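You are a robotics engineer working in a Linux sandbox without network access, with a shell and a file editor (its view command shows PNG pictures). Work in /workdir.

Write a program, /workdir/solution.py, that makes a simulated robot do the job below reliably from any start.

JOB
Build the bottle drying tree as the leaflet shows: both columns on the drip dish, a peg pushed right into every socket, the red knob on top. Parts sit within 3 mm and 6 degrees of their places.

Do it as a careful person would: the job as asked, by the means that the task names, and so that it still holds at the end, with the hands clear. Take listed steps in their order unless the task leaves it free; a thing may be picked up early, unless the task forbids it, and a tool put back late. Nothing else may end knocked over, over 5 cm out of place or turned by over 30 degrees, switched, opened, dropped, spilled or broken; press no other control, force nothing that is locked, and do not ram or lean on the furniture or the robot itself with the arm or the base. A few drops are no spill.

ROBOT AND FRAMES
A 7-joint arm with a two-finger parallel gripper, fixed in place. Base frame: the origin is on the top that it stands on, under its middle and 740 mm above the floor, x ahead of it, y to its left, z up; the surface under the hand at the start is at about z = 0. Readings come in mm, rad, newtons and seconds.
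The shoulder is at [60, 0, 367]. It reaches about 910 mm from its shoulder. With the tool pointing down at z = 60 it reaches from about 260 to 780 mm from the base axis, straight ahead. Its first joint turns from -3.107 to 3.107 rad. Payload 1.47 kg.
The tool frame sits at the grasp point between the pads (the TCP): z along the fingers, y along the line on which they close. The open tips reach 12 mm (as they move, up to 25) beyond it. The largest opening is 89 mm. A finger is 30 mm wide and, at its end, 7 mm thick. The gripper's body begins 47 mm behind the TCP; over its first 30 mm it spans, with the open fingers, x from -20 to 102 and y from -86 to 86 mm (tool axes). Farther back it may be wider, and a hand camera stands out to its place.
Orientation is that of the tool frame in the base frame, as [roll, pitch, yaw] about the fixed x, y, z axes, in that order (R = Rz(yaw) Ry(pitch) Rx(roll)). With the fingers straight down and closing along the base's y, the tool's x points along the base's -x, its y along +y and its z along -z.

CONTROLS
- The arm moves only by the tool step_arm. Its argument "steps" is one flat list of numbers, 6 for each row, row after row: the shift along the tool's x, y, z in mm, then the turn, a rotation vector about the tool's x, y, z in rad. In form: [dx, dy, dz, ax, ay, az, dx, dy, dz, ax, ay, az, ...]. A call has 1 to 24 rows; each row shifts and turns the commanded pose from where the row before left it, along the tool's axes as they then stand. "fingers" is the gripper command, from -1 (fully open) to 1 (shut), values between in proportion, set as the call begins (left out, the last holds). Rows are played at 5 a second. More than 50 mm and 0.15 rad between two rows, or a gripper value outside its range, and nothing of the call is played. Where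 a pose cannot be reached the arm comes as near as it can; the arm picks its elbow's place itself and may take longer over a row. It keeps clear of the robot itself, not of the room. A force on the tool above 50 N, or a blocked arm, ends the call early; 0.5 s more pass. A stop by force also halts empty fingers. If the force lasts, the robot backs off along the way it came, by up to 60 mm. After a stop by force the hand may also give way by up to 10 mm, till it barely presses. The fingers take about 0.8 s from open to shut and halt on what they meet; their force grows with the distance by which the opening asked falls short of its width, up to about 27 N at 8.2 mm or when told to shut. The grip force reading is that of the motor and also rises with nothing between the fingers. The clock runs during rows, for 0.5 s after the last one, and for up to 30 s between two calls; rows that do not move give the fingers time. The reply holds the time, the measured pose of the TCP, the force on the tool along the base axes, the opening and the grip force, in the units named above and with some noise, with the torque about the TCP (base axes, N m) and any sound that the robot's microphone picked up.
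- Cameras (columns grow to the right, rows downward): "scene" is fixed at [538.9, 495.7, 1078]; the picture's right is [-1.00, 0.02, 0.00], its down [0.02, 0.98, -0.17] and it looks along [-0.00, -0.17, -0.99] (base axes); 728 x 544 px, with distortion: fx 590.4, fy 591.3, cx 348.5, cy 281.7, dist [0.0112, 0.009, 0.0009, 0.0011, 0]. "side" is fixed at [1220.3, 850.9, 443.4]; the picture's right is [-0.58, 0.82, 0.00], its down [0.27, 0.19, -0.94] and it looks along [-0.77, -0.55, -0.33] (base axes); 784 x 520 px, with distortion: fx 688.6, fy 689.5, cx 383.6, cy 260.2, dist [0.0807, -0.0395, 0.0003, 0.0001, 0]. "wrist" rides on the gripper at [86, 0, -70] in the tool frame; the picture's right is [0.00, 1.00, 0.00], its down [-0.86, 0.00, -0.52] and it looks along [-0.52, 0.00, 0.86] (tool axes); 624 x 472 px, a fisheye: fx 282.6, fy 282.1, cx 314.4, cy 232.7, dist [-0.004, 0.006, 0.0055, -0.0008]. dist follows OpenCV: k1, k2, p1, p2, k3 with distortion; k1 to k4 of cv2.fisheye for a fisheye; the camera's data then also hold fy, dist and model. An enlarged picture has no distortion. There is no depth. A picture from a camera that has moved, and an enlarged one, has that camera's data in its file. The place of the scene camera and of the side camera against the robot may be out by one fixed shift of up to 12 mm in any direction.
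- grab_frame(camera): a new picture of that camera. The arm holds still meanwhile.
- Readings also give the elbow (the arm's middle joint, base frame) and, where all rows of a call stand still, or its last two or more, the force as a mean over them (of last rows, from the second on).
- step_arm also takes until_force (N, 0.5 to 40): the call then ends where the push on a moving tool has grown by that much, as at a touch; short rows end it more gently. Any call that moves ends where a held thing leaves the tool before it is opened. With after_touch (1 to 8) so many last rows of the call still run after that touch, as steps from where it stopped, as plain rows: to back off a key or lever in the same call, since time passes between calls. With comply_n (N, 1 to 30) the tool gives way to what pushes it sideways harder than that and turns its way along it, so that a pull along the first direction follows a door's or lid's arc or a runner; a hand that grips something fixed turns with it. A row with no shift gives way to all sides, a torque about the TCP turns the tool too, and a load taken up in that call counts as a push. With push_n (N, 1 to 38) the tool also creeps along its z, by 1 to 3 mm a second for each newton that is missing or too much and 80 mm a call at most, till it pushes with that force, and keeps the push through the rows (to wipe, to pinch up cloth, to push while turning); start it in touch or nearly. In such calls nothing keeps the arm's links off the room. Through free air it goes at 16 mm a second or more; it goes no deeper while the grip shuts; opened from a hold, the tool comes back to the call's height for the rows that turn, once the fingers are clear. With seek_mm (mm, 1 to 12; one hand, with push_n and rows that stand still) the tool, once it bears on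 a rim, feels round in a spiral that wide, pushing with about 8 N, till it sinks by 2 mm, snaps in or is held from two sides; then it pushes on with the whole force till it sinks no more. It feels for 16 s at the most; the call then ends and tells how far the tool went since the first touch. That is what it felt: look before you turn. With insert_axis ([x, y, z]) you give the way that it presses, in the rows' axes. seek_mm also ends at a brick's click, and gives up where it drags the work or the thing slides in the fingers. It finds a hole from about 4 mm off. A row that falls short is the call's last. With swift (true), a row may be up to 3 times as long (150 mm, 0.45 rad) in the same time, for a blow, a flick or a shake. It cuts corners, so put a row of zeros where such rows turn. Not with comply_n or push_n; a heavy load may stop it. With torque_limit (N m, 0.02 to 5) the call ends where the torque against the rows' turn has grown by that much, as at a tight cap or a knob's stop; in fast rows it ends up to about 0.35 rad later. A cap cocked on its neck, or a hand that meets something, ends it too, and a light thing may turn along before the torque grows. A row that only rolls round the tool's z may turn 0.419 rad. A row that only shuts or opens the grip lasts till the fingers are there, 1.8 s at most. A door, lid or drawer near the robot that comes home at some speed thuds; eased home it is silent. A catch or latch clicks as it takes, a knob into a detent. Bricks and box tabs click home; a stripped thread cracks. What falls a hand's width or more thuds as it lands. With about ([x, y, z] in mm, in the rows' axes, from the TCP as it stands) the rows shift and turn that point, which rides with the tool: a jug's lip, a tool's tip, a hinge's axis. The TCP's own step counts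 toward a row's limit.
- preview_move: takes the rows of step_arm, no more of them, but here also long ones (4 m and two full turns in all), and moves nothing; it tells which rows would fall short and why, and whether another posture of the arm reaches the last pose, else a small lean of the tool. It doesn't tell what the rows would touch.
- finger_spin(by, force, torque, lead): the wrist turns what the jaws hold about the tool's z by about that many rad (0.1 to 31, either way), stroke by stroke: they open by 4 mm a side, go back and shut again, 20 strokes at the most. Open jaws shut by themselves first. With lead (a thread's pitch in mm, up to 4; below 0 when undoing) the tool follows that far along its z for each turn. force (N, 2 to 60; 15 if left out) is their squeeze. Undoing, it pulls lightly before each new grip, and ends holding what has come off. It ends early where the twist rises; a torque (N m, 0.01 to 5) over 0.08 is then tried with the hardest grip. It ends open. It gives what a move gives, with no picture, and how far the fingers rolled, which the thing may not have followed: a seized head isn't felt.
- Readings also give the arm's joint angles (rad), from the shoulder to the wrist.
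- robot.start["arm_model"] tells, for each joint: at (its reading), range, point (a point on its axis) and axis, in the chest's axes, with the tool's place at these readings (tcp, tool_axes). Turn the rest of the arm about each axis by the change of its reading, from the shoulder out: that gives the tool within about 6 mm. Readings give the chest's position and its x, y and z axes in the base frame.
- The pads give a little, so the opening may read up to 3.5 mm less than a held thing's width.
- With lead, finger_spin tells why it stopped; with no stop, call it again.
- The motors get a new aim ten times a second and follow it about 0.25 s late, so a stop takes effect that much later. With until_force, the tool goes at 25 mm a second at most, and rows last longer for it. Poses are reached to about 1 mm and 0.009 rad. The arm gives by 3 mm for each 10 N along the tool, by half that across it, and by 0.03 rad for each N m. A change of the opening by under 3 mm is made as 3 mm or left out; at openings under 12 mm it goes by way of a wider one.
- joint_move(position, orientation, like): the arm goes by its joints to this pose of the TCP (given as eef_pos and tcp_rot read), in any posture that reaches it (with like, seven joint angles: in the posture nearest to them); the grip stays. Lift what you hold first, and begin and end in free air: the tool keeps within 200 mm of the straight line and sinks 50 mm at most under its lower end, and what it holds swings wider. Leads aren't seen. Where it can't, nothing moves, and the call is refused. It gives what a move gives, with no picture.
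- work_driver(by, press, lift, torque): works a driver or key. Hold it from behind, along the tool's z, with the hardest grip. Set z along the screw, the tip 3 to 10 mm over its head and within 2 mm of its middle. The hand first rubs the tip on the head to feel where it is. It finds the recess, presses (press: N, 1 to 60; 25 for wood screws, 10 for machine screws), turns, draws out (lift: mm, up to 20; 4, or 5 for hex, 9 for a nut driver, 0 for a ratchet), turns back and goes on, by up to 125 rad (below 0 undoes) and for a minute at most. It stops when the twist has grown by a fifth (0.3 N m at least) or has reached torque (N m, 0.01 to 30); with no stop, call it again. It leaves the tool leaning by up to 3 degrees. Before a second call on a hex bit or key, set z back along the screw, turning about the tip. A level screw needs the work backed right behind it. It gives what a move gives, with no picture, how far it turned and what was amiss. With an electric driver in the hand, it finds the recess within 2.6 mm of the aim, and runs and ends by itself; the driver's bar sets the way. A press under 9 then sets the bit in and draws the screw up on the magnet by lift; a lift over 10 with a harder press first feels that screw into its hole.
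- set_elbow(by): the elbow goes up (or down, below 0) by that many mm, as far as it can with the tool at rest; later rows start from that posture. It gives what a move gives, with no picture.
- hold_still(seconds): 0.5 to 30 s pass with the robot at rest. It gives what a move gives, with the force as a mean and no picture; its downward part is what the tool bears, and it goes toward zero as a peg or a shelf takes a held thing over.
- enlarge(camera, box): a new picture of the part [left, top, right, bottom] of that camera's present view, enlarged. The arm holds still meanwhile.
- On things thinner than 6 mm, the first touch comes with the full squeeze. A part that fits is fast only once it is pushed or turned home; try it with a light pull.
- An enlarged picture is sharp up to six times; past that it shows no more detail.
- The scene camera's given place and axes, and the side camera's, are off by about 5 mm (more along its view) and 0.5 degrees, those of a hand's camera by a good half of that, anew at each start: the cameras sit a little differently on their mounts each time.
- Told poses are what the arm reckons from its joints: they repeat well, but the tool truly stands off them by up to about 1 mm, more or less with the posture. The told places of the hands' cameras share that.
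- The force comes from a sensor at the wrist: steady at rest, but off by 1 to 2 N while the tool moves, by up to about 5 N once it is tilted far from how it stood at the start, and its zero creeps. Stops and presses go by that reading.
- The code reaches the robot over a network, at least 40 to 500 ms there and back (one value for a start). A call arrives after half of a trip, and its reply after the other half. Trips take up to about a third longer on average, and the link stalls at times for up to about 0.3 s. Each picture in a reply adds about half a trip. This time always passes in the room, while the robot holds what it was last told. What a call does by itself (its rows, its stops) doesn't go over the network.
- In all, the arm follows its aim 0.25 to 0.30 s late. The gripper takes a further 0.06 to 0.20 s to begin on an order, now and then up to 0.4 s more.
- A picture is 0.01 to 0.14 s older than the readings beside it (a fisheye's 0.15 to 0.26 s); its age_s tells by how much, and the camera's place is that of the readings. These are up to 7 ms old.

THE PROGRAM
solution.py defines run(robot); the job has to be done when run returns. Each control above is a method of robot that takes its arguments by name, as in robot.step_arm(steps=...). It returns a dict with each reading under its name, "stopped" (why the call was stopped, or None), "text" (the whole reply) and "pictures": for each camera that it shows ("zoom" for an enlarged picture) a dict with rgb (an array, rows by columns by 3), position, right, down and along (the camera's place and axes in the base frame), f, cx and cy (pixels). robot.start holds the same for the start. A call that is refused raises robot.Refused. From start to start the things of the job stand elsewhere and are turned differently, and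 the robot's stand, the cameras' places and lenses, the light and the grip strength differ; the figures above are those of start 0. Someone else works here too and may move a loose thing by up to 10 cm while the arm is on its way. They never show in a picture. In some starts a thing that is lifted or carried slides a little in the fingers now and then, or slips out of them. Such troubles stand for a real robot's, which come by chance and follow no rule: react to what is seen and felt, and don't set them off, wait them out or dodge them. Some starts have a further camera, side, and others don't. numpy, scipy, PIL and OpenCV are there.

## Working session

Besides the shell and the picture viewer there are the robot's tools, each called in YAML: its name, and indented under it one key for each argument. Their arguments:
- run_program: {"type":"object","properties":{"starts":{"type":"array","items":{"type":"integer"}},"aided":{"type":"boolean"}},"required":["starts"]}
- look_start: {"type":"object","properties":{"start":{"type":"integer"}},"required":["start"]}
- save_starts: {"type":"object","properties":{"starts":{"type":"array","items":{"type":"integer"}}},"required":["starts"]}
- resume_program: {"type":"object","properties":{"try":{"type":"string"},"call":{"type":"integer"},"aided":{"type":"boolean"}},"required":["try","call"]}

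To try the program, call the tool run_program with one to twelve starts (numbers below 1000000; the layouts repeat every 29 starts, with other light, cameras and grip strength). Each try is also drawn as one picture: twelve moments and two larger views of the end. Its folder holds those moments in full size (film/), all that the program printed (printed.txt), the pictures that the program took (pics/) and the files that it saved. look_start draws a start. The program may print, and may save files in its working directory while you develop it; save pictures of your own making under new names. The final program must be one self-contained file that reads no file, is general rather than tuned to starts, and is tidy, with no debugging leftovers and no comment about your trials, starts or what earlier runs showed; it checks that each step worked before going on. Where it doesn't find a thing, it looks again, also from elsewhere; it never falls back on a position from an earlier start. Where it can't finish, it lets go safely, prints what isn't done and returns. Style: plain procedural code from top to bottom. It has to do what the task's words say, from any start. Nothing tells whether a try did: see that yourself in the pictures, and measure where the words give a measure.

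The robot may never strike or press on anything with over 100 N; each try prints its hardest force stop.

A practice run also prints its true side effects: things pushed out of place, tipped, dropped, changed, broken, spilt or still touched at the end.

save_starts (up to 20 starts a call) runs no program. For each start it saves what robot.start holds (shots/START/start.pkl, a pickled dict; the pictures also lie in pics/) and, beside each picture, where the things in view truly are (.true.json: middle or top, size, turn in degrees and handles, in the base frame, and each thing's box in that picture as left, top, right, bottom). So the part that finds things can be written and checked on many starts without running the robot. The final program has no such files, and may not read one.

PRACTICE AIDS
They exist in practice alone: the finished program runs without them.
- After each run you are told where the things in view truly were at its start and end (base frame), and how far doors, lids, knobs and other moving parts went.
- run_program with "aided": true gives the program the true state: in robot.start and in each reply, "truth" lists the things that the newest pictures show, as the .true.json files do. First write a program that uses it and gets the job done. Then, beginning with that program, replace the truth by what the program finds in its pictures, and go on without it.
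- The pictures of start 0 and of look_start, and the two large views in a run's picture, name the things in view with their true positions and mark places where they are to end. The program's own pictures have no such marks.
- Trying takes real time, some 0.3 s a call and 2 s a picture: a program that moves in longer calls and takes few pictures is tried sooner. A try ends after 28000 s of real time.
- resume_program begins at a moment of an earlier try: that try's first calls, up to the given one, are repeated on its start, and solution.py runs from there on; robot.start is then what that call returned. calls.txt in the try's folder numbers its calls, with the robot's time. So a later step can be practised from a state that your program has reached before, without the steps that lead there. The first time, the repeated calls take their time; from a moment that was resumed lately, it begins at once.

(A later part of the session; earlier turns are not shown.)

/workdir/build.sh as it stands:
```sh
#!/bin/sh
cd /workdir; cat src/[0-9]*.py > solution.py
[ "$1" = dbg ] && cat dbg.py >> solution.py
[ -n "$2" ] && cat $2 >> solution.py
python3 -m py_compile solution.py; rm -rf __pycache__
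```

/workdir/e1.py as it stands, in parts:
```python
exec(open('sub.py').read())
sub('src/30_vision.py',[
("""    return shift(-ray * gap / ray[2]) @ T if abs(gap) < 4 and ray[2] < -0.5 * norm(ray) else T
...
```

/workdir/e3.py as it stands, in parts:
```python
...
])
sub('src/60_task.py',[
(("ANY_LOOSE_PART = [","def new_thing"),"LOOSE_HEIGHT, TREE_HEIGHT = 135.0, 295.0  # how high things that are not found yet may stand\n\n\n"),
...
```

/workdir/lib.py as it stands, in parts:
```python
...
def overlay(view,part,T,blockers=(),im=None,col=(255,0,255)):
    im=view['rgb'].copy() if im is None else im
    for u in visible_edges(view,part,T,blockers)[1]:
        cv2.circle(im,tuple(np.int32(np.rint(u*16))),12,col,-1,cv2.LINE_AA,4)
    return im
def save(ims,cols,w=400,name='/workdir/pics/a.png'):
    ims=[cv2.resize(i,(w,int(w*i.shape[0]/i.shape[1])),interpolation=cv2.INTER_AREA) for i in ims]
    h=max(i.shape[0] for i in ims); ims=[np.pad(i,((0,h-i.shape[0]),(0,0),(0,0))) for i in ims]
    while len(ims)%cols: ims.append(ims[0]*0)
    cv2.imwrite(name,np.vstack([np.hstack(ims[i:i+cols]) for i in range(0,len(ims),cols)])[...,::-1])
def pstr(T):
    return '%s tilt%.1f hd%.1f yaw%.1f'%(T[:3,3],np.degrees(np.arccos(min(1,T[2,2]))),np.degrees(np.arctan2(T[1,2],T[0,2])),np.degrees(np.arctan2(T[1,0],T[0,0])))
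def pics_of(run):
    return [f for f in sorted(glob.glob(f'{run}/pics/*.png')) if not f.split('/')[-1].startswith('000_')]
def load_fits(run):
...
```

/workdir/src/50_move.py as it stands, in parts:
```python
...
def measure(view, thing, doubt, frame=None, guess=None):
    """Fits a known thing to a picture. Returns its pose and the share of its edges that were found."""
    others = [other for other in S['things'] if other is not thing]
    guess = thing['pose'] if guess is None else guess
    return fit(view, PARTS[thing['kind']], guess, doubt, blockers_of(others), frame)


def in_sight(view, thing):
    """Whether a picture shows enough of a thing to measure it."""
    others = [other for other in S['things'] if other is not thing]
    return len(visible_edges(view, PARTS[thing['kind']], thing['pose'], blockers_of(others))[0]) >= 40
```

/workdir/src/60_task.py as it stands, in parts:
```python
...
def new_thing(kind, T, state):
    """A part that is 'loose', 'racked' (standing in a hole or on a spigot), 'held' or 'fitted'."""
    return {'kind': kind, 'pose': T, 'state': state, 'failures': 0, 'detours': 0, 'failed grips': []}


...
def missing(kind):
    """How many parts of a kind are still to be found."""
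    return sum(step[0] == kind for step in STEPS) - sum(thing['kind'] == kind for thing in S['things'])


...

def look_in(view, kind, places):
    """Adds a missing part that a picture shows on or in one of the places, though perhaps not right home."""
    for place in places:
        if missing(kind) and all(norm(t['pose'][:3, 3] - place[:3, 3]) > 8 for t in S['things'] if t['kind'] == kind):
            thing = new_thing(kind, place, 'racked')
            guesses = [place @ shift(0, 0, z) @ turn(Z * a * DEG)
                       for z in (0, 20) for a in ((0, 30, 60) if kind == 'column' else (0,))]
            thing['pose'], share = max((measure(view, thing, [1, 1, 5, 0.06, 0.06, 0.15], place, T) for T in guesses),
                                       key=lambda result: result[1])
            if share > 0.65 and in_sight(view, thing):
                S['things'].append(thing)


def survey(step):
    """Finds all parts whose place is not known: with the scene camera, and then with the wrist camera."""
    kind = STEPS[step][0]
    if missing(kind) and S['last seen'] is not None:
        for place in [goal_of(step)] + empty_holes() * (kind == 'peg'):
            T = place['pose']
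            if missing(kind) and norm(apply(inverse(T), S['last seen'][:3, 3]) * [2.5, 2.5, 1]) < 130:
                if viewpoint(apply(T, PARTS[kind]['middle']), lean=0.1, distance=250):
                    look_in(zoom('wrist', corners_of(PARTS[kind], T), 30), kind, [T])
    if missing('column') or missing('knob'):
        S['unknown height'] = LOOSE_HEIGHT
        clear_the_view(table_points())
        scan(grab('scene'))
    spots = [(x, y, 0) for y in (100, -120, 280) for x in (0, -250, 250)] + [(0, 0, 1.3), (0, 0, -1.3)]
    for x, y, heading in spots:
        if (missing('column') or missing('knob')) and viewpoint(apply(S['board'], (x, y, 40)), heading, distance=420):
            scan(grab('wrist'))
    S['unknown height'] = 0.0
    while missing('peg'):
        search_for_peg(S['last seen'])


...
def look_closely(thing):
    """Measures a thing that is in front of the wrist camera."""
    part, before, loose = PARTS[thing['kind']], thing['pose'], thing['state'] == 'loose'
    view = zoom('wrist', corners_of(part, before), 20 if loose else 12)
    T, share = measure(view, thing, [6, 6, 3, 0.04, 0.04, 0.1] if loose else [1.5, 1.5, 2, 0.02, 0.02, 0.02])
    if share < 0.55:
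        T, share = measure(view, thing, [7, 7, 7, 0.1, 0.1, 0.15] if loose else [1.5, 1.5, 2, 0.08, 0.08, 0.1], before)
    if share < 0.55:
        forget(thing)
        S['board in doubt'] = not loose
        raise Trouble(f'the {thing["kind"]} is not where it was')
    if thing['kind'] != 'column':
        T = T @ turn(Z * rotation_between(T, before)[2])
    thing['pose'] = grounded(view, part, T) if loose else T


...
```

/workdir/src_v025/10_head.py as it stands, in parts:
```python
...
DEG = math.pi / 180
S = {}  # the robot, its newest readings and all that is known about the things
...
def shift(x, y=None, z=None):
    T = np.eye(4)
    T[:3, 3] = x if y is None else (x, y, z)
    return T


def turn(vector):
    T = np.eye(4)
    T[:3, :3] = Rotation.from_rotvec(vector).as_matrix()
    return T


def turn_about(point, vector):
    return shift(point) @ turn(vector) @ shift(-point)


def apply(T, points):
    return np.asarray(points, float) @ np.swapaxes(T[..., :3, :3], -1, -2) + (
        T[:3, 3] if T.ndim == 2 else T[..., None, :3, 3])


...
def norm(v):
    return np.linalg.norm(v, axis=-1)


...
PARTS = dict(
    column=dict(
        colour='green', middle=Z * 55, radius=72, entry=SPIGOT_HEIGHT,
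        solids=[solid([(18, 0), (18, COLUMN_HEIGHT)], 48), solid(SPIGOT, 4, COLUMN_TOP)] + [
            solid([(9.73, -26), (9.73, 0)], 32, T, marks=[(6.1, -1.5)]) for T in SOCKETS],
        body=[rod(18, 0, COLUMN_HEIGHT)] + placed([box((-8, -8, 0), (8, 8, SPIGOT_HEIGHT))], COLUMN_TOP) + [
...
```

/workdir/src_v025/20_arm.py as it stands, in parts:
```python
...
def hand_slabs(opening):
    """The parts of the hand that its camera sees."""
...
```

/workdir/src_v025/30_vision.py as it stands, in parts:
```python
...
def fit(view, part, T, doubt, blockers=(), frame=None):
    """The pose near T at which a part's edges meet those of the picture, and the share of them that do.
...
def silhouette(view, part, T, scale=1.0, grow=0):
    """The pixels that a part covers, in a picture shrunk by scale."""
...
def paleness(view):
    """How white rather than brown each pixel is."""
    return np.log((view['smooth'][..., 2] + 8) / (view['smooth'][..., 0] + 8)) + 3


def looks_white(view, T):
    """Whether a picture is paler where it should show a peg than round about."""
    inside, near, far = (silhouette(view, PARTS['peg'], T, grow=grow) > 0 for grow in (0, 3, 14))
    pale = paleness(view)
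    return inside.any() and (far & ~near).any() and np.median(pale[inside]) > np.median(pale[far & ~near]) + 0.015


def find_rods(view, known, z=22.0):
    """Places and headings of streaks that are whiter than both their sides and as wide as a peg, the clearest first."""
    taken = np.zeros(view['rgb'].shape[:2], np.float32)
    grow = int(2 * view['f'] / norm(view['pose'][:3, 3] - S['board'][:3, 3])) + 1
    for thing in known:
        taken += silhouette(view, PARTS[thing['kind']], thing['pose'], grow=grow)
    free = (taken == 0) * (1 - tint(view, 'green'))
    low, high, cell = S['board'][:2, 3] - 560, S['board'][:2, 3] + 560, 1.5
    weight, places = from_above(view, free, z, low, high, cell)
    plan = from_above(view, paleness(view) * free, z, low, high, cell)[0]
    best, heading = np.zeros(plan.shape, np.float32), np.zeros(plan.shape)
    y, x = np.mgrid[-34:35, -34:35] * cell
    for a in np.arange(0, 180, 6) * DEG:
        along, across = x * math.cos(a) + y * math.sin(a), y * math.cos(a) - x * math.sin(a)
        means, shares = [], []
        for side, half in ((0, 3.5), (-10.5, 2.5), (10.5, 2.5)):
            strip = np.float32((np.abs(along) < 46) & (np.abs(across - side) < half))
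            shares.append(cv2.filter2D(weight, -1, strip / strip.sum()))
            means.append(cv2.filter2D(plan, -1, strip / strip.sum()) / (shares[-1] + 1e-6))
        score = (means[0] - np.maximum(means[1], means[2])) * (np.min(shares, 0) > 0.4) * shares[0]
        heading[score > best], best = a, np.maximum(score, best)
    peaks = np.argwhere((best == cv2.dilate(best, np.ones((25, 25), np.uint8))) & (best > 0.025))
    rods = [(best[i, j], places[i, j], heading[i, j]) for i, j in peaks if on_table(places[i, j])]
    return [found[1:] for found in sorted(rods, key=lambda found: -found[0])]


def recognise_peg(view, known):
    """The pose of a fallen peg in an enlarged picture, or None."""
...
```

View /tmp/m14.png

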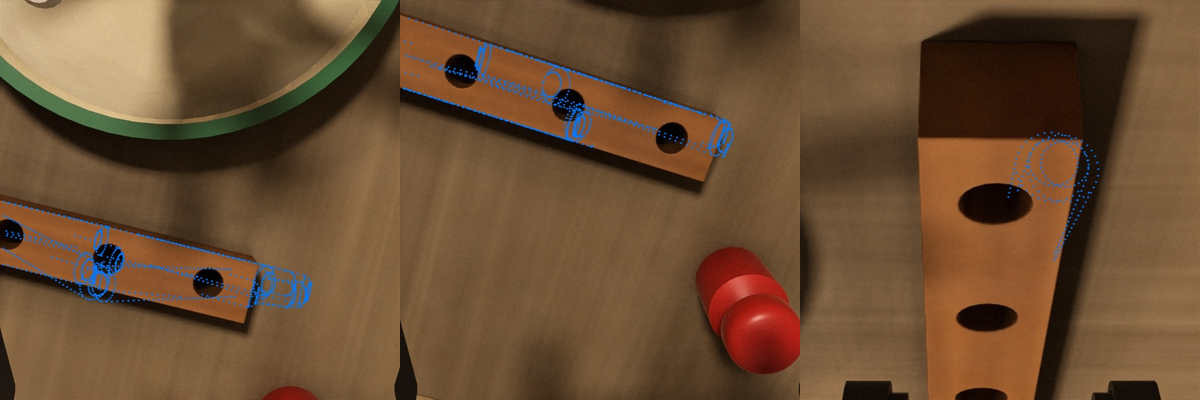

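```bash
cd /workdir; python3 - <<'E'
p='src/30_vision.py'; s=open(p).read()
old='''    """How white rather than brown each pixel is."""
    return np.log((view['smooth'][..., 2] + 8) / (view['smooth'][..., 0] + 8)) + 3'''
new='''    """How white rather than brown or black each pixel is."""
    return np.log((view['smooth'][..., 2] + 8) / (np.maximum(view['smooth'][..., 0], 55) + 8)) + 3'''
assert old in s; open(p,'w').write(s.replace(old,new))
p='src/60_task.py'; s=open(p).read()
old=s[s.index("def look_in("):s.index("def survey(")]
new='''def leanings(T):
    """The poses that a peg which stands in a hole at T has when it leans each way."""
    return [T @ turn_about(Z * 11, 0.1 * np.array([math.cos(a), math.sin(a), 0])) for a in np.arange(8) * 45 * DEG]


def best_measure(view, thing, doubt, frame, guesses):
    return max((measure(view, thing, doubt, frame, T) for T in guesses), key=lambda result: result[1])


def look_in(view, kind, places):
    """Adds a missing part that a picture shows on or in one of the places, though perhaps not right home."""
    for place in places:
        if missing(kind) and all(norm(t['pose'][:3, 3] - place[:3, 3]) > 8 for t in S['things'] if t['kind'] == kind):
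            thing = new_thing(kind, place, 'racked')
            guesses = [place @ shift(0, 0, z) @ turn(Z * a * DEG)
                       for z in (0, 20) for a in ((0, 30, 60) if kind == 'column' else (0,))]
            guesses += leanings(place) * (kind == 'peg')
            thing['pose'], share = best_measure(view, thing, [1, 1, 5, 0.06, 0.06, 0.15], place, guesses)
            if share > 0.65 and in_sight(view, thing):
                S['things'].append(thing)


'''
s=s.replace(old,new)
old='''        T, share = measure(view, thing, [7, 7, 7, 0.1, 0.1, 0.15] if loose else [1.5, 1.5, 2, 0.08, 0.08, 0.1], before)
'''
new='''        doubt = [7, 7, 7, 0.1, 0.1, 0.15] if loose else [1.5, 1.5, 2, 0.08, 0.08, 0.1]
        guesses = [before] + leanings(before) * (thing['kind'] == 'peg' and not loose)
        T, share = best_measure(view, thing, doubt, before, guesses)
'''
assert old in s; open(p,'w').write(s.replace(old,new))
E
cat > t12.py <<'E'
exec(open('/workdir/lib.py').read())
def old_pale(view): return np.log((view['smooth'][...,2]+8)/(view['smooth'][...,0]+8))+3
new_pale=paleness
F=load_fits('runs/029_start14')
for i in (174,264):
    f=[f for f in F if f['view']['id']==i][0]
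    r=[fit(f['view'],PARTS['peg'],T,[1.5,1.5,2,.08,.08,.1],f['blockers'],f['T']) for T in leanings(f['T'])]
    T,s=max(r,key=lambda x:x[1]); print(i,[round(x[1],2) for x in r],pstr(T))
for run in ['029_start14','022_start0','022_start14','022_start15','022_start17','022_start20','022_start24','022_start4','022_start6','022_start9','024_start10','024_start16','024_start21','024_start7']:
    P=pics_of('runs/'+run); by={}
    for f in pickle.load(open(f'runs/{run}/fits.pkl','rb')):
        if f['name']=='peg' and list(f['doubt'][:3])==[5,2.5,7] and f['share']>.62 and f['share']>by.get(f['view']['id'],dict(share=0))['share']: by[f['view']['id']]=f
    out=[]
    for i,f in list(by.items())[:5]:
        v=f['view']; v['rgb']=cv2.imread(P[v['pic']-1])[...,::-1].copy(); v['smooth']=cv2.GaussianBlur(v['rgb'].astype(np.float32),(0,0),.8)
        S['board']=f['board']; w=[]
        for paleness in (old_pale,new_pale):
            rods=find_rods(v,[])[:2]; c=apply(f['R'],Z*50)
            w.append('%d%d'%(looks_white(v,f['R']),any(norm((p-c)[:2])<40 for p,_ in rods)))
        out.append('%d:%.2f %s>%s'%(i,f['share'],*w))
    print(run,' | '.join(out))
E
python3 t12.py
```

```text
174 [0.27, 0.89, 0.89, 0.05, 0.11, 0.09, 0.05, 0.13] [750.79 112.32  12.62] tilt6.6 hd-47.2 yaw-0.9
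264 [0.25, 0.21, 0.16, 0.03, 0.08, 0.06, 0.1, 0.12] [751.09 111.72  29.86] tilt7.9 hd-92.8 yaw-0.7
029_start14 203:0.73 00>00 | 231:0.64 01>01
022_start0 246:0.68 01>10 | 347:0.69 00>01 | 453:0.66 01>01 | 457:0.63 01>01 | 491:0.67 00>01
022_start14 196:0.68 00>01 | 199:0.70 00>00 | 228:0.68 00>01 | 231:0.73 00>00 | 240:0.65 01>01
022_start15 82:0.67 11>10
022_start17 115:0.96 11>11
022_start20 86:0.89 11>11
022_start24 97:0.77 11>11 | 159:0.62 11>11 | 169:0.72 11>10 | 181:0.67 11>10 | 193:0.70 11>10
022_start4 71:0.73 11>11 | 89:0.67 11>11
022_start6 127:0.90 11>11
022_start9 235:0.66 01>11 | 282:0.78 11>11 | 327:0.69 01>01 | 403:0.72 01>01 | 433:0.78 11>11
024_start10 74:0.93 11>11 | 191:0.87 11>11
024_start16 54:0.85 11>11 | 235:0.93 11>11
024_start21 73:0.86 11>11 | 217:0.95 11>11
024_start7 111:0.96 11>11 | 195:0.92 11>11
```

```bash
cd /workdir; cat > t13.py <<'E'
exec(open('/workdir/lib.py').read())
def old_pale(view): return np.log((view['smooth'][...,2]+8)/(view['smooth'][...,0]+8))+3
new_pale=paleness; ims=[]
for run,ids in [('029_start14',[203]),('022_start15',[82]),('022_start24',[97,169,181]),('022_start9',[282]),('022_start4',[71]),('022_start0',[246])]:
    P=pics_of('runs/'+run); F=pickle.load(open(f'runs/{run}/fits.pkl','rb'))
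    for i in ids:
        f=[f for f in F if f['view']['id']==i and list(f['doubt'][:3])==[5,2.5,7]][0]
        v=f['view']; v['rgb']=cv2.imread(P[v['pic']-1])[...,::-1].copy(); v['smooth']=cv2.GaussianBlur(v['rgb'].astype(np.float32),(0,0),.8)
        v['blockers']=[(v['tool'],hand_slabs(v['opening']))]
        S['board']=f['board']; known=[dict(kind=k[0],pose=p) for k,p in f['others'] if k[0]]; w=[]; im=v['rgb'].copy()
        for paleness,col in ((old_pale,(255,0,255)),(new_pale,(0,120,255))):
            T=recognise_peg(v,known); w.append(None if T is None else np.round(apply(T,Z*50)).tolist())
            if T is not None: overlay(v,PARTS['peg'],T,(),im,col)
        print(run,i,w); ims.append(im)
save(ims,4,300,'/tmp/a.png')
E
python3 t13.py
```

```text
029_start14 203 [[421.0, 100.0, 26.0], [412.0, 101.0, 30.0]]
022_start15 82 [[395.0, 306.0, 15.0], None]
022_start24 97 [[389.0, 167.0, 19.0], None]
022_start24 169 [[563.0, 500.0, 39.0], [653.0, 502.0, 21.0]]
022_start24 181 [[553.0, 500.0, 15.0], [653.0, 501.0, 21.0]]
022_start9 282 [[676.0, 271.0, 28.0], [676.0, 271.0, 28.0]]
022_start4 71 [[378.0, 259.0, 41.0], [378.0, 259.0, 41.0]]
022_start0 246 [[707.0, 329.0, 47.0], None]
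```

View /tmp/a.png

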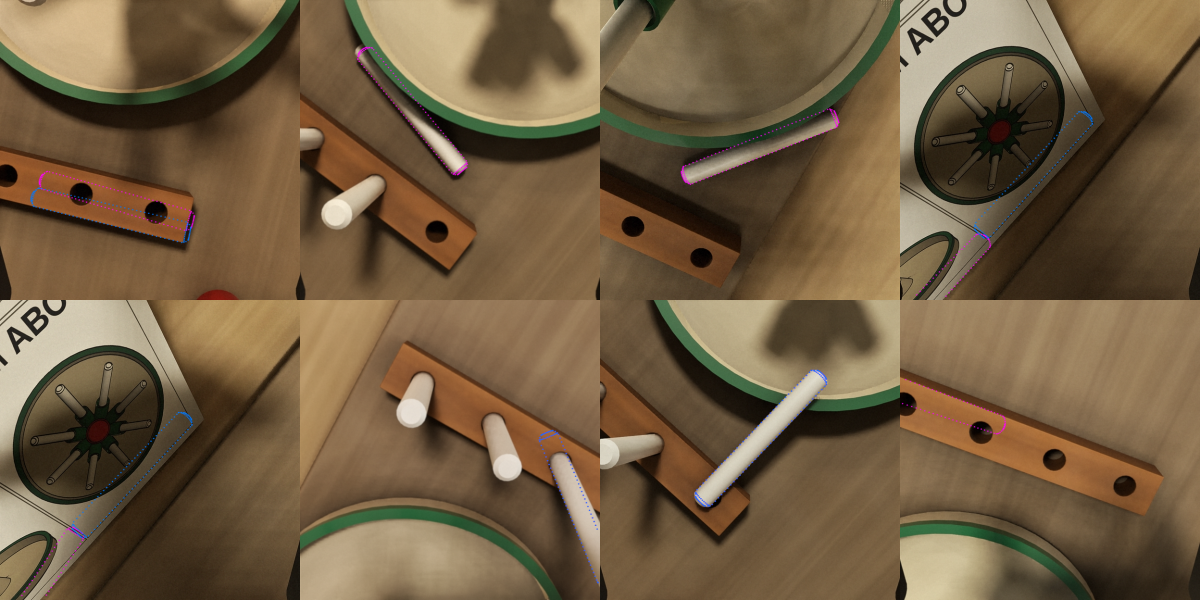

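```bash
cd /workdir; cp src_v025/30_vision.py src/30_vision.py; python3 - <<'E'
p='src/30_vision.py'; s=open(p).read()
old=s[s.index('def looks_white'):s.index('def find_rods')]
new='''def looks_white(view, T):
    """Whether a picture is paler where it should show a peg than round about, and than on the whole."""
    inside, near, far = (silhouette(view, PARTS['peg'], T, grow=grow) > 0 for grow in (0, 3, 14))
    pale, around = paleness(view), far & ~near
    if not (inside.any() and around.any()):
        return False
    return np.median(pale[inside]) > max(np.median(pale[around]), np.median(pale)) + 0.015


'''
open(p,'w').write(s.replace(old,new))
s=open('t13.py').read().replace("('022_start0',[246])]","('022_start0',[246]),('022_start17',[115]),('022_start20',[86]),('022_start6',[127]),('024_start10',[74,191]),('024_start16',[54,235]),('024_start21',[73,217]),('024_start7',[111,195])]").replace("((old_pale,(255,0,255)),(new_pale,(0,120,255)))","((new_pale,(0,120,255)),)")
open('t13.py','w').write(s)
E
python3 t13.py | tr '\n' ';'
```

```text
029_start14 203 [None];022_start15 82 [[395.0, 306.0, 15.0]];022_start24 97 [[389.0, 167.0, 19.0]];022_start24 169 [[563.0, 500.0, 39.0]];022_start24 181 [[553.0, 500.0, 15.0]];022_start9 282 [[676.0, 271.0, 28.0]];022_start4 71 [[378.0, 259.0, 41.0]];022_start0 246 [None];022_start17 115 [[371.0, 337.0, 19.0]];022_start20 86 [[304.0, 219.0, 18.0]];022_start6 127 [[446.0, 465.0, 5.0]];024_start10 74 [[500.0, 451.0, 7.0]];024_start10 191 [[629.0, 272.0, 43.0]];024_start16 54 [[368.0, 215.0, 39.0]];024_start16 235 [[596.0, 239.0, 18.0]];024_start21 73 [[265.0, 264.0, 40.0]];024_start21 217 [[482.0, 373.0, 40.0]];024_start7 111 [[392.0, 546.0, 7.0]];024_start7 195 [[525.0, 386.0, 38.0]];
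```

```bash
cd /workdir; ./build.sh; awk 'length>120{print FILENAME": "FNR": "length}' solution.py; grep -c '_log\|dbg\|pickle\|truth' solution.py; md5sum solution.py; cp -r src src_v030
```

```text
0
74be0f52d6e66e01fc1d17768a1bdbac  solution.py
```

run_program:
  starts: [78,79,80,81,82,83,84,85,86,87,88,89]

```text
start 78: the program ran to its end; ended at 491 s after 268 calls; force stops 0; side effects: none; picture: runs/030_start78/film.png
truly, at the start (base frame, mm): drip dish middle [540.0, 262.0, 45.0], turned 179.0 degrees; green column middle [755.0, 423.0, 58.0], turned 31.0 degrees; white peg middle [707.0, 339.0, 62.0], turned 179.0 degrees; white peg middle [706.0, 293.0, 62.0], turned 179.0 degrees; white peg middle [705.0, 247.0, 62.0], turned 179.0 degrees; white peg middle [704.0, 201.0, 62.0], turned 179.0 degrees; green column middle [287.0, 341.0, 70.0], turned -164.0 degrees; white peg middle [377.0, 346.0, 62.0], turned 179.0 degrees; white peg middle [376.0, 300.0, 62.0], turned 179.0 degrees; white peg middle [375.0, 254.0, 62.0], turned 179.0 degrees; white peg middle [374.0, 208.0, 62.0], turned 179.0 degrees; red top knob middle [277.0, 159.0, 43.0], turned 47.0 degrees; tree board middle [539.0, 207.0, 17.0], turned 179.0 degrees; leaflet middle [518.0, -107.0, 133.0], turned 178.0 degrees
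truly, at the end (base frame, mm): drip dish middle [540.0, 262.0, 45.0], turned 179.0 degrees; green column middle [541.0, 263.0, 200.0], turned 44.0 degrees; white peg middle [581.0, 222.0, 210.0], turned 93.0 degrees; white peg middle [499.0, 223.0, 211.0], turned -16.0 degrees; white peg middle [501.0, 304.0, 211.0], turned -137.0 degrees; white peg middle [582.0, 303.0, 211.0], turned 135.0 degrees; green column middle [541.0, 263.0, 110.0], turned 179.0 degrees; white peg middle [540.0, 205.0, 121.0], turned 92.0 degrees; white peg middle [483.0, 264.0, 120.0], turned 164.0 degrees; white peg middle [541.0, 320.0, 121.0], turned 152.0 degrees; white peg middle [598.0, 261.0, 121.0], turned 80.0 degrees; red top knob middle [541.0, 263.0, 263.0], turned 89.0 degrees; leaflet middle [518.0, -107.0, 133.0], turned 178.0 degrees
The tree is built.

start 79: the program ran to its end; ended at 457 s after 278 calls; force stops 0; side effects: none; picture: runs/030_start79/film.png
truly, at the start (base frame, mm): drip dish middle [425.0, 320.0, 45.0], turned -180.0 degrees; green column middle [687.0, 475.0, 58.0], turned -159.0 degrees; white peg middle [589.0, 400.0, 62.0], turned -180.0 degrees; white peg middle [590.0, 354.0, 62.0], turned -180.0 degrees; white peg middle [590.0, 308.0, 62.0], turned -180.0 degrees; white peg middle [590.0, 262.0, 62.0], turned -180.0 degrees; green column middle [171.0, 392.0, 70.0], turned 35.0 degrees; white peg middle [259.0, 400.0, 62.0], turned -180.0 degrees; white peg middle [260.0, 354.0, 62.0], turned -180.0 degrees; white peg middle [260.0, 308.0, 62.0], turned -180.0 degrees; white peg middle [260.0, 262.0, 62.0], turned -180.0 degrees; red top knob middle [169.0, 207.0, 43.0], turned -106.0 degrees; leaflet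 middle [510.0, -40.0, 133.0], turned 177.0 degrees; spinner crank middle [458.0, -345.0, 282.0], turned to -0.0 degrees (shut 0.0, open 360.0); spinner lid middle [410.0, -347.0, 243.0], turned to -0.0 degrees (shut 0.0, open 95.0); tree board middle [425.0, 265.0, 17.0], turned -180.0 degrees
truly, at the end (base frame, mm): drip dish middle [425.0, 320.0, 45.0], turned -180.0 degrees; green column middle [425.0, 320.0, 200.0], turned 136.0 degrees; white peg middle [384.0, 279.0, 210.0], turned -93.0 degrees; white peg middle [384.0, 360.0, 211.0], turned -130.0 degrees; white peg middle [465.0, 361.0, 210.0], turned 127.0 degrees; white peg middle [466.0, 279.0, 210.0], turned -161.0 degrees; green column middle [424.0, 320.0, 110.0], turned 0.0 degrees; white peg middle [425.0, 262.0, 120.0], turned 76.0 degrees; white peg middle [367.0, 319.0, 121.0], turned -125.0 degrees; white peg middle [424.0, 377.0, 121.0], turned 139.0 degrees; white peg middle [482.0, 320.0, 120.0], turned 82.0 degrees; red top knob middle [425.0, 320.0, 263.0], turned -90.0 degrees
truly, parts that move: spinner crank turns from 0 (shut) to 360 (open) degrees: -0 at the start, -0 to -0 on the way, -0 at the end; spinner lid turns from 0 (shut) to 95 (open) degrees: -0 at the start, -0 to -0 on the way, -0 at the end
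The tree is built.

start 80: the program ran to its end; ended at 477 s after 302 calls; force stops 0; side effects: none; picture: runs/030_start80/film.png
truly, at the start (base frame, mm): drip dish middle [431.0, 312.0, 45.0], turned 180.0 degrees; green column middle [725.0, 562.0, 29.0], turned -152.0 degrees; white peg middle [596.0, 392.0, 62.0], turned 180.0 degrees; white peg middle [596.0, 346.0, 62.0], turned 180.0 degrees; white peg middle [596.0, 300.0, 62.0], turned 180.0 degrees; white peg middle [596.0, 254.0, 62.0], turned 180.0 degrees; green column middle [182.0, 403.0, 70.0], turned -70.0 degrees; white peg middle [266.0, 393.0, 62.0], turned 180.0 degrees; white peg middle [266.0, 347.0, 62.0], turned 180.0 degrees; white peg middle [266.0, 301.0, 62.0], turned 180.0 degrees; white peg middle [266.0, 255.0, 62.0], turned 180.0 degrees; red top knob middle [182.0, 200.0, 43.0], turned -177.0 degrees; tree board middle [431.0, 257.0, 17.0], turned 180.0 degrees; leaflet middle [447.0, -51.0, 133.0], turned 177.0 degrees
truly, at the end (base frame, mm): drip dish middle [431.0, 312.0, 45.0], turned 180.0 degrees; green column middle [431.0, 312.0, 200.0], turned -135.0 degrees; white peg middle [390.0, 353.0, 211.0], turned -131.0 degrees; white peg middle [472.0, 353.0, 210.0], turned 108.0 degrees; white peg middle [472.0, 271.0, 210.0], turned 150.0 degrees; white peg middle [390.0, 271.0, 210.0], turned -93.0 degrees; green column middle [431.0, 312.0, 110.0], turned -90.0 degrees; white peg middle [431.0, 255.0, 120.0], turned 75.0 degrees; white peg middle [373.0, 313.0, 120.0], turned -117.0 degrees; white peg middle [431.0, 370.0, 121.0], turned 140.0 degrees; white peg middle [488.0, 312.0, 121.0], turned 90.0 degrees; red top knob middle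 [431.0, 312.0, 263.0], turned -179.0 degrees
The tree is built.

start 81: the program ran to its end; ended at 444 s after 280 calls; force stops 0; side effects: none; picture: runs/030_start81/film.png
truly, at the start (base frame, mm): drip dish middle [441.0, 322.0, 45.0], turned -180.0 degrees; green column middle [691.0, 462.0, 58.0], turned 4.0 degrees; white peg middle [605.0, 403.0, 62.0], turned -180.0 degrees; white peg middle [606.0, 357.0, 62.0], turned -180.0 degrees; white peg middle [606.0, 311.0, 62.0], turned -180.0 degrees; white peg middle [606.0, 265.0, 62.0], turned -180.0 degrees; green column middle [242.0, 478.0, 58.0], turned -85.0 degrees; white peg middle [275.0, 401.0, 62.0], turned -180.0 degrees; white peg middle [276.0, 355.0, 62.0], turned -180.0 degrees; white peg middle [276.0, 309.0, 62.0], turned -180.0 degrees; white peg middle [276.0, 263.0, 62.0], turned -180.0 degrees; red top knob middle [206.0, 286.0, 43.0], turned -180.0 degrees; leaflet middle [543.0, -46.0, 133.0], turned 178.0 degrees; tree board middle [441.0, 267.0, 17.0], turned -180.0 degrees; spinner lid middle [460.0, -347.0, 243.0], turned to -0.0 degrees (shut 0.0, open 95.0); spinner crank middle [508.0, -345.0, 282.0], turned to -0.0 degrees (shut 0.0, open 360.0)
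truly, at the end (base frame, mm): drip dish middle [441.0, 322.0, 45.0], turned -180.0 degrees; green column middle [441.0, 323.0, 200.0], turned -45.0 degrees; white peg middle [401.0, 281.0, 211.0], turned -71.0 degrees; white peg middle [400.0, 363.0, 211.0], turned -131.0 degrees; white peg middle [482.0, 364.0, 210.0], turned 109.0 degrees; white peg middle [482.0, 282.0, 210.0], turned -161.0 degrees; green column middle [441.0, 323.0, 110.0], turned -90.0 degrees; white peg middle [383.0, 322.0, 120.0], turned -117.0 degrees; white peg middle [441.0, 380.0, 121.0], turned 144.0 degrees; white peg middle [499.0, 323.0, 120.0], turned 99.0 degrees; white peg middle [441.0, 265.0, 120.0], turned 76.0 degrees; red top knob middle [442.0, 323.0, 263.0], turned -179.0 degrees
truly, parts that move: spinner lid turns from 0 (shut) to 95 (open) degrees: -0 at the start, -0 to -0 on the way, -0 at the end; spinner crank turns from 0 (shut) to 360 (open) degrees: -0 at the start, -0 to -0 on the way, -0 at the end
Trouble: the column is not where it was.
The tree is built.

start 82: the program ran to its end; ended at 444 s after 278 calls; force stops 0; side effects: none; picture: runs/030_start82/film.png
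truly, at the start (base frame, mm): drip dish middle [479.0, 247.0, 45.0], turned 0.0 degrees; green column middle [219.0, 14.0, 29.0], turned -171.0 degrees; white peg middle [314.0, 168.0, 62.0], turned 0.0 degrees; white peg middle [314.0, 214.0, 62.0], turned 0.0 degrees; white peg middle [314.0, 260.0, 62.0], turned 0.0 degrees; white peg middle [314.0, 306.0, 62.0], turned 0.0 degrees; green column middle [745.0, 93.0, 58.0], turned 64.0 degrees; white peg middle [644.0, 166.0, 62.0], turned 0.0 degrees; white peg middle [644.0, 212.0, 62.0], turned 0.0 degrees; white peg middle [644.0, 258.0, 62.0], turned 0.0 degrees; white peg middle [644.0, 304.0, 62.0], turned 0.0 degrees; red top knob middle [743.0, 292.0, 43.0], turned -116.0 degrees; tree board middle [479.0, 302.0, 17.0], turned 0.0 degrees; leaflet middle [507.0, 595.0, 133.0], turned -3.0 degrees
truly, at the end (base frame, mm): drip dish middle [479.0, 247.0, 45.0], turned 0.0 degrees; green column middle [479.0, 247.0, 110.0], turned 90.0 degrees; white peg middle [421.0, 247.0, 120.0], turned 63.0 degrees; white peg middle [479.0, 190.0, 121.0], turned -106.0 degrees; white peg middle [537.0, 247.0, 120.0], turned 63.0 degrees; white peg middle [479.0, 304.0, 121.0], turned 15.0 degrees; green column middle [479.0, 247.0, 200.0], turned 46.0 degrees; white peg middle [519.0, 289.0, 210.0], turned -36.0 degrees; white peg middle [438.0, 288.0, 210.0], turned 54.0 degrees; white peg middle [439.0, 206.0, 211.0], turned 101.0 degrees; white peg middle [520.0, 207.0, 211.0], turned -49.0 degrees; red top knob middle [479.0, 247.0, 263.0], turned -89.0 degrees
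The tree is built.

start 83: the program ran to its end; ended at 438 s after 249 calls; force stops 0; side effects: none; picture: runs/030_start83/film.png
truly, at the start (base frame, mm): drip dish middle [494.0, 221.0, 45.0], turned -175.0 degrees; green column middle [736.0, 394.0, 58.0], turned -126.0 degrees; white peg middle [651.0, 315.0, 62.0], turned -175.0 degrees; white peg middle [655.0, 269.0, 62.0], turned -175.0 degrees; white peg middle [659.0, 224.0, 62.0], turned -175.0 degrees; white peg middle [663.0, 178.0, 62.0], turned -175.0 degrees; green column middle [205.0, 309.0, 70.0], turned -1.0 degrees; white peg middle [322.0, 286.0, 62.0], turned -175.0 degrees; white peg middle [326.0, 240.0, 62.0], turned -175.0 degrees; white peg middle [330.0, 194.0, 62.0], turned -175.0 degrees; white peg middle [334.0, 148.0, 62.0], turned -175.0 degrees; red top knob middle [259.0, 147.0, 43.0], turned 11.0 degrees; leaflet middle [472.0, -157.0, 133.0], turned 179.0 degrees; tree board middle [498.0, 166.0, 17.0], turned -175.0 degrees
truly, at the end (base frame, mm): drip dish middle [494.0, 221.0, 45.0], turned -175.0 degrees; green column middle [493.0, 221.0, 200.0], turned -130.0 degrees; white peg middle [537.0, 185.0, 211.0], turned 138.0 degrees; white peg middle [457.0, 177.0, 210.0], turned 114.0 degrees; white peg middle [449.0, 258.0, 210.0], turned -121.0 degrees; white peg middle [530.0, 266.0, 210.0], turned 167.0 degrees; green column middle [494.0, 221.0, 110.0], turned 5.0 degrees; white peg middle [499.0, 164.0, 121.0], turned 99.0 degrees; white peg middle [436.0, 216.0, 120.0], turned 122.0 degrees; white peg middle [488.0, 279.0, 120.0], turned -166.0 degrees; white peg middle [551.0, 227.0, 120.0], turned 87.0 degrees; red top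 knob middle [493.0, 221.0, 263.0], turned 6.0 degrees
The tree is built.

start 84: the program ran to its end; ended at 363 s after 244 calls; force stops 0; side effects: none; picture: runs/030_start84/film.png
truly, at the start (base frame, mm): drip dish middle [486.0, 277.0, 45.0], turned 178.0 degrees; green column middle [782.0, 340.0, 70.0], turned -17.0 degrees; white peg middle [653.0, 351.0, 62.0], turned 178.0 degrees; white peg middle [652.0, 305.0, 62.0], turned 178.0 degrees; white peg middle [650.0, 259.0, 62.0], turned 178.0 degrees; white peg middle [648.0, 213.0, 62.0], turned 178.0 degrees; green column middle [218.0, 346.0, 70.0], turned 178.0 degrees; white peg middle [323.0, 362.0, 62.0], turned 178.0 degrees; white peg middle [322.0, 316.0, 62.0], turned 178.0 degrees; white peg middle [320.0, 270.0, 62.0], turned 178.0 degrees; white peg middle [319.0, 224.0, 62.0], turned 178.0 degrees; red top knob middle [252.0, 171.0, 43.0], turned -81.0 degrees; tree board middle [484.0, 222.0, 17.0], turned 178.0 degrees
truly, at the end (base frame, mm): drip dish middle [486.0, 277.0, 45.0], turned 178.0 degrees; green column middle [486.0, 277.0, 200.0], turned 44.0 degrees; white peg middle [528.0, 317.0, 210.0], turned -95.0 degrees; white peg middle [526.0, 235.0, 211.0], turned 130.0 degrees; white peg middle [444.0, 237.0, 211.0], turned -83.0 degrees; white peg middle [446.0, 319.0, 210.0], turned -128.0 degrees; green column middle [486.0, 277.0, 110.0], turned 178.0 degrees; white peg middle [484.0, 220.0, 121.0], turned 81.0 degrees; white peg middle [428.0, 279.0, 121.0], turned -121.0 degrees; white peg middle [487.0, 334.0, 121.0], turned 136.0 degrees; white peg middle [543.0, 275.0, 120.0], turned 61.0 degrees; red top knob middle [486.0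, 277.0, 263.0], turned -92.0 degrees
The tree is built.

start 85: the program ran to its end; ended at 451 s after 276 calls; force stops 0; side effects: none; picture: runs/030_start85/film.png
truly, at the start (base frame, mm): drip dish middle [537.0, 204.0, 45.0], turned 180.0 degrees; green column middle [798.0, 300.0, 70.0], turned -53.0 degrees; white peg middle [703.0, 284.0, 62.0], turned 180.0 degrees; white peg middle [702.0, 238.0, 62.0], turned 180.0 degrees; white peg middle [702.0, 192.0, 62.0], turned 180.0 degrees; white peg middle [702.0, 146.0, 62.0], turned 180.0 degrees; green column middle [253.0, 289.0, 70.0], turned -87.0 degrees; white peg middle [373.0, 285.0, 62.0], turned 180.0 degrees; white peg middle [372.0, 239.0, 62.0], turned 180.0 degrees; white peg middle [372.0, 193.0, 62.0], turned 180.0 degrees; white peg middle [372.0, 147.0, 62.0], turned 180.0 degrees; red top knob middle [303.0, 79.0, 43.0], turned 23.0 degrees
truly, at the end (base frame, mm): drip dish middle [537.0, 204.0, 45.0], turned 180.0 degrees; green column middle [537.0, 205.0, 200.0], turned -45.0 degrees; white peg middle [578.0, 164.0, 211.0], turned 77.0 degrees; white peg middle [497.0, 164.0, 211.0], turned 98.0 degrees; white peg middle [497.0, 246.0, 211.0], turned -133.0 degrees; white peg middle [578.0, 245.0, 210.0], turned 126.0 degrees; green column middle [537.0, 204.0, 110.0], turned -90.0 degrees; white peg middle [537.0, 147.0, 121.0], turned 86.0 degrees; white peg middle [480.0, 205.0, 120.0], turned 117.0 degrees; white peg middle [538.0, 262.0, 120.0], turned -172.0 degrees; white peg middle [595.0, 204.0, 120.0], turned 98.0 degrees; red top knob middle [538.0, 205.0, 263.0], turned -1.0 degrees
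truly, parts that move: cheese mill presser slides from 0 (shut) to 38 (open) mm: -0 at the start, -0 to -0 on the way, -0 at the end; cheese mill lid turns from 0 (shut) to 100 (open) degrees: -0 at the start, -0 to -0 on the way, -0 at the end; cheese mill crank turns from 0 (shut) to 360 (open) degrees: -0 at the start, -0 to -0 on the way, -0 at the end
Trouble: the column is not where it was.
The tree is built.

start 86: the program ran to its end; ended at 418 s after 272 calls; force stops 0; side effects: none; picture: runs/030_start86/film.png
truly, at the start (base frame, mm): drip dish middle [495.0, 314.0, 45.0], turned -178.0 degrees; green column middle [785.0, 431.0, 70.0], turned 9.0 degrees; white peg middle [657.0, 401.0, 62.0], turned -178.0 degrees; white peg middle [659.0, 355.0, 62.0], turned -178.0 degrees; white peg middle [660.0, 309.0, 62.0], turned -178.0 degrees; white peg middle [662.0, 263.0, 62.0], turned -178.0 degrees; green column middle [234.0, 532.0, 29.0], turned 18.0 degrees; white peg middle [327.0, 387.0, 62.0], turned -178.0 degrees; white peg middle [329.0, 341.0, 62.0], turned -178.0 degrees; white peg middle [331.0, 295.0, 62.0], turned -178.0 degrees; white peg middle [333.0, 250.0, 62.0], turned -178.0 degrees; red top knob middle [250.0, 248.0, 43.0], turned 76.0 degrees; tree board middle [497.0, 259.0, 17.0], turned -178.0 degrees
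truly, at the end (base frame, mm): drip dish middle [495.0, 314.0, 45.0], turned -178.0 degrees; green column middle [495.0, 315.0, 200.0], turned 47.0 degrees; white peg middle [537.0, 275.0, 211.0], turned 81.0 degrees; white peg middle [456.0, 273.0, 211.0], turned -46.0 degrees; white peg middle [454.0, 354.0, 211.0], turned -129.0 degrees; white peg middle [535.0, 357.0, 210.0], turned 145.0 degrees; green column middle [495.0, 315.0, 110.0], turned -178.0 degrees; white peg middle [498.0, 257.0, 121.0], turned 93.0 degrees; white peg middle [438.0, 312.0, 120.0], turned -115.0 degrees; white peg middle [493.0, 372.0, 120.0], turned 134.0 degrees; white peg middle [553.0, 317.0, 120.0], turned -115.0 degrees; red top knob middle [496.0, 315.0, 263.0], turned 92.0 degrees
truly, parts that move: cheese mill presser slides from 0 (shut) to 38 (open) mm: -0 at the start, -0 to -0 on the way, -0 at the end
The tree is built.

start 87: the program ran to its end; ended at 434 s after 285 calls; force stops 0; side effects: none; picture: runs/030_start87/film.png
truly, at the start (base frame, mm): drip dish middle [532.0, 263.0, 45.0], turned -179.0 degrees; green column middle [861.0, 337.0, 70.0], turned 78.0 degrees; white peg middle [696.0, 345.0, 62.0], turned -179.0 degrees; white peg middle [696.0, 299.0, 62.0], turned -179.0 degrees; white peg middle [697.0, 253.0, 62.0], turned -179.0 degrees; white peg middle [697.0, 207.0, 62.0], turned -179.0 degrees; green column middle [242.0, 403.0, 58.0], turned 38.0 degrees; white peg middle [366.0, 342.0, 62.0], turned -179.0 degrees; white peg middle [366.0, 296.0, 62.0], turned -179.0 degrees; white peg middle [367.0, 250.0, 62.0], turned -179.0 degrees; white peg middle [367.0, 204.0, 62.0], turned -179.0 degrees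; red top knob middle [263.0, 200.0, 43.0], turned -68.0 degrees; tree board middle [532.0, 208.0, 17.0], turned -179.0 degrees
truly, at the end (base frame, mm): drip dish middle [532.0, 263.0, 45.0], turned -179.0 degrees; green column middle [532.0, 263.0, 200.0], turned 135.0 degrees; white peg middle [572.0, 304.0, 211.0], turned -127.0 degrees; white peg middle [573.0, 223.0, 210.0], turned 94.0 degrees; white peg middle [491.0, 222.0, 210.0], turned 108.0 degrees; white peg middle [491.0, 304.0, 210.0], turned -126.0 degrees; green column middle [532.0, 264.0, 110.0], turned 1.0 degrees; white peg middle [532.0, 206.0, 121.0], turned 85.0 degrees; white peg middle [474.0, 263.0, 120.0], turned 166.0 degrees; white peg middle [531.0, 321.0, 121.0], turned 138.0 degrees; white peg middle [589.0, 264.0, 121.0], turned 90.0 degrees; red top knob middle [532.0, 263.0, 263.0], turned -90.0 degrees
The tree is built.

start 88: the program ran to its end; ended at 527 s after 286 calls; force stops 0; side effects: none; picture: runs/030_start88/film.png
truly, at the start (base frame, mm): drip dish middle [511.0, 213.0, 45.0], turned -179.0 degrees; green column middle [772.0, 358.0, 58.0], turned -121.0 degrees; white peg middle [674.0, 297.0, 62.0], turned -179.0 degrees; white peg middle [675.0, 251.0, 62.0], turned -179.0 degrees; white peg middle [676.0, 205.0, 62.0], turned -179.0 degrees; white peg middle [677.0, 159.0, 62.0], turned -179.0 degrees; green column middle [243.0, 342.0, 58.0], turned -3.0 degrees; white peg middle [344.0, 289.0, 62.0], turned -179.0 degrees; white peg middle [345.0, 243.0, 62.0], turned -179.0 degrees; white peg middle [346.0, 197.0, 62.0], turned -179.0 degrees; white peg middle [347.0, 151.0, 62.0], turned -179.0 degrees; red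 top knob middle [244.0, 133.0, 43.0], turned -140.0 degrees
truly, at the end (base frame, mm): drip dish middle [511.0, 213.0, 45.0], turned -179.0 degrees; green column middle [510.0, 213.0, 200.0], turned -133.0 degrees; white peg middle [552.0, 173.0, 210.0], turned 151.0 degrees; white peg middle [471.0, 171.0, 210.0], turned 110.0 degrees; white peg middle [468.0, 253.0, 210.0], turned -125.0 degrees; white peg middle [550.0, 255.0, 210.0], turned 145.0 degrees; green column middle [511.0, 213.0, 110.0], turned 2.0 degrees; white peg middle [512.0, 156.0, 121.0], turned 93.0 degrees; white peg middle [453.0, 211.0, 120.0], turned 100.0 degrees; white peg middle [509.0, 271.0, 120.0], turned -170.0 degrees; white peg middle [568.0, 215.0, 120.0], turned 83.0 degrees; red top knob middle [511.0, 213.0, 263.0], turned -177.0 degrees
truly, parts that move: cheese mill presser slides from 0 (shut) to 38 (open) mm: -0 at the start, -0 to -0 on the way, -0 at the end; cheese mill lid turns from 0 (shut) to 100 (open) degrees: -0 at the start, -0 to -0 on the way, -0 at the end; cheese mill crank turns from 0 (shut) to 360 (open) degrees: -0 at the start, -0 to -0 on the way, -0 at the end
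The tree is built.

start 89: the program ran to its end; ended at 395 s after 260 calls; force stops 0; side effects: none; picture: runs/030_start89/film.png
truly, at the start (base frame, mm): drip dish middle [472.0, 227.0, 45.0], turned -179.0 degrees; green column middle [766.0, 385.0, 58.0], turned -170.0 degrees; white peg middle [635.0, 309.0, 62.0], turned -179.0 degrees; white peg middle [636.0, 263.0, 62.0], turned -179.0 degrees; white peg middle [637.0, 217.0, 62.0], turned -179.0 degrees; white peg middle [637.0, 171.0, 62.0], turned -179.0 degrees; green column middle [194.0, 379.0, 58.0], turned 105.0 degrees; white peg middle [305.0, 304.0, 62.0], turned -179.0 degrees; white peg middle [306.0, 258.0, 62.0], turned -179.0 degrees; white peg middle [307.0, 212.0, 62.0], turned -179.0 degrees; white peg middle [307.0, 166.0, 62.0], turned -179.0 degrees; red top knob middle [237.0, 188.0, 43.0], turned -179.0 degrees
truly, at the end (base frame, mm): drip dish middle [472.0, 227.0, 45.0], turned -179.0 degrees; green column middle [472.0, 227.0, 200.0], turned 136.0 degrees; white peg middle [432.0, 185.0, 210.0], turned -93.0 degrees; white peg middle [431.0, 267.0, 210.0], turned -126.0 degrees; white peg middle [512.0, 268.0, 211.0], turned 128.0 degrees; white peg middle [513.0, 187.0, 211.0], turned -177.0 degrees; green column middle [472.0, 227.0, 110.0], turned 91.0 degrees; white peg middle [473.0, 169.0, 120.0], turned 76.0 degrees; white peg middle [414.0, 226.0, 120.0], turned 99.0 degrees; white peg middle [471.0, 284.0, 121.0], turned 180.0 degrees; white peg middle [529.0, 228.0, 120.0], turned 82.0 degrees; red top knob middle [472.0, 227.0, 263.0], turned -179.0 degrees; tree board middle [472.0, 172.0, 17.0], turned -179.0 degrees
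The tree is built.
```

```bash
cd /workdir && md5sum solution.py && wc -l solution.py && python3 -m py_compile solution.py && grep -nE "open\(|truth|pickle|imwrite|np\.save|np\.load" solution.py | head; ls -d runs/030_* ; for d in runs/030_*; do echo "== $d"; cat $d/printed.txt | tail -6; done; ls runs/030_start81
```

```text
74be0f52d6e66e01fc1d17768a1bdbac  solution.py
1738 solution.py
runs/030_start78
runs/030_start79
runs/030_start80
runs/030_start81
runs/030_start82
runs/030_start83
runs/030_start84
runs/030_start85
runs/030_start86
runs/030_start87
runs/030_start88
runs/030_start89
== runs/030_start78
The tree is built.
== runs/030_start79
The tree is built.
== runs/030_start80
The tree is built.
== runs/030_start81
Trouble: the column is not where it was.
The tree is built.
== runs/030_start82
The tree is built.
== runs/030_start83
The tree is built.
== runs/030_start84
The tree is built.
== runs/030_start85
Trouble: the column is not where it was.
The tree is built.
== runs/030_start86
The tree is built.
== runs/030_start87
The tree is built.
== runs/030_start88
The tree is built.
== runs/030_start89
The tree is built.
calls.txt
film
film.png
pics
printed.txt
solution.py
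```

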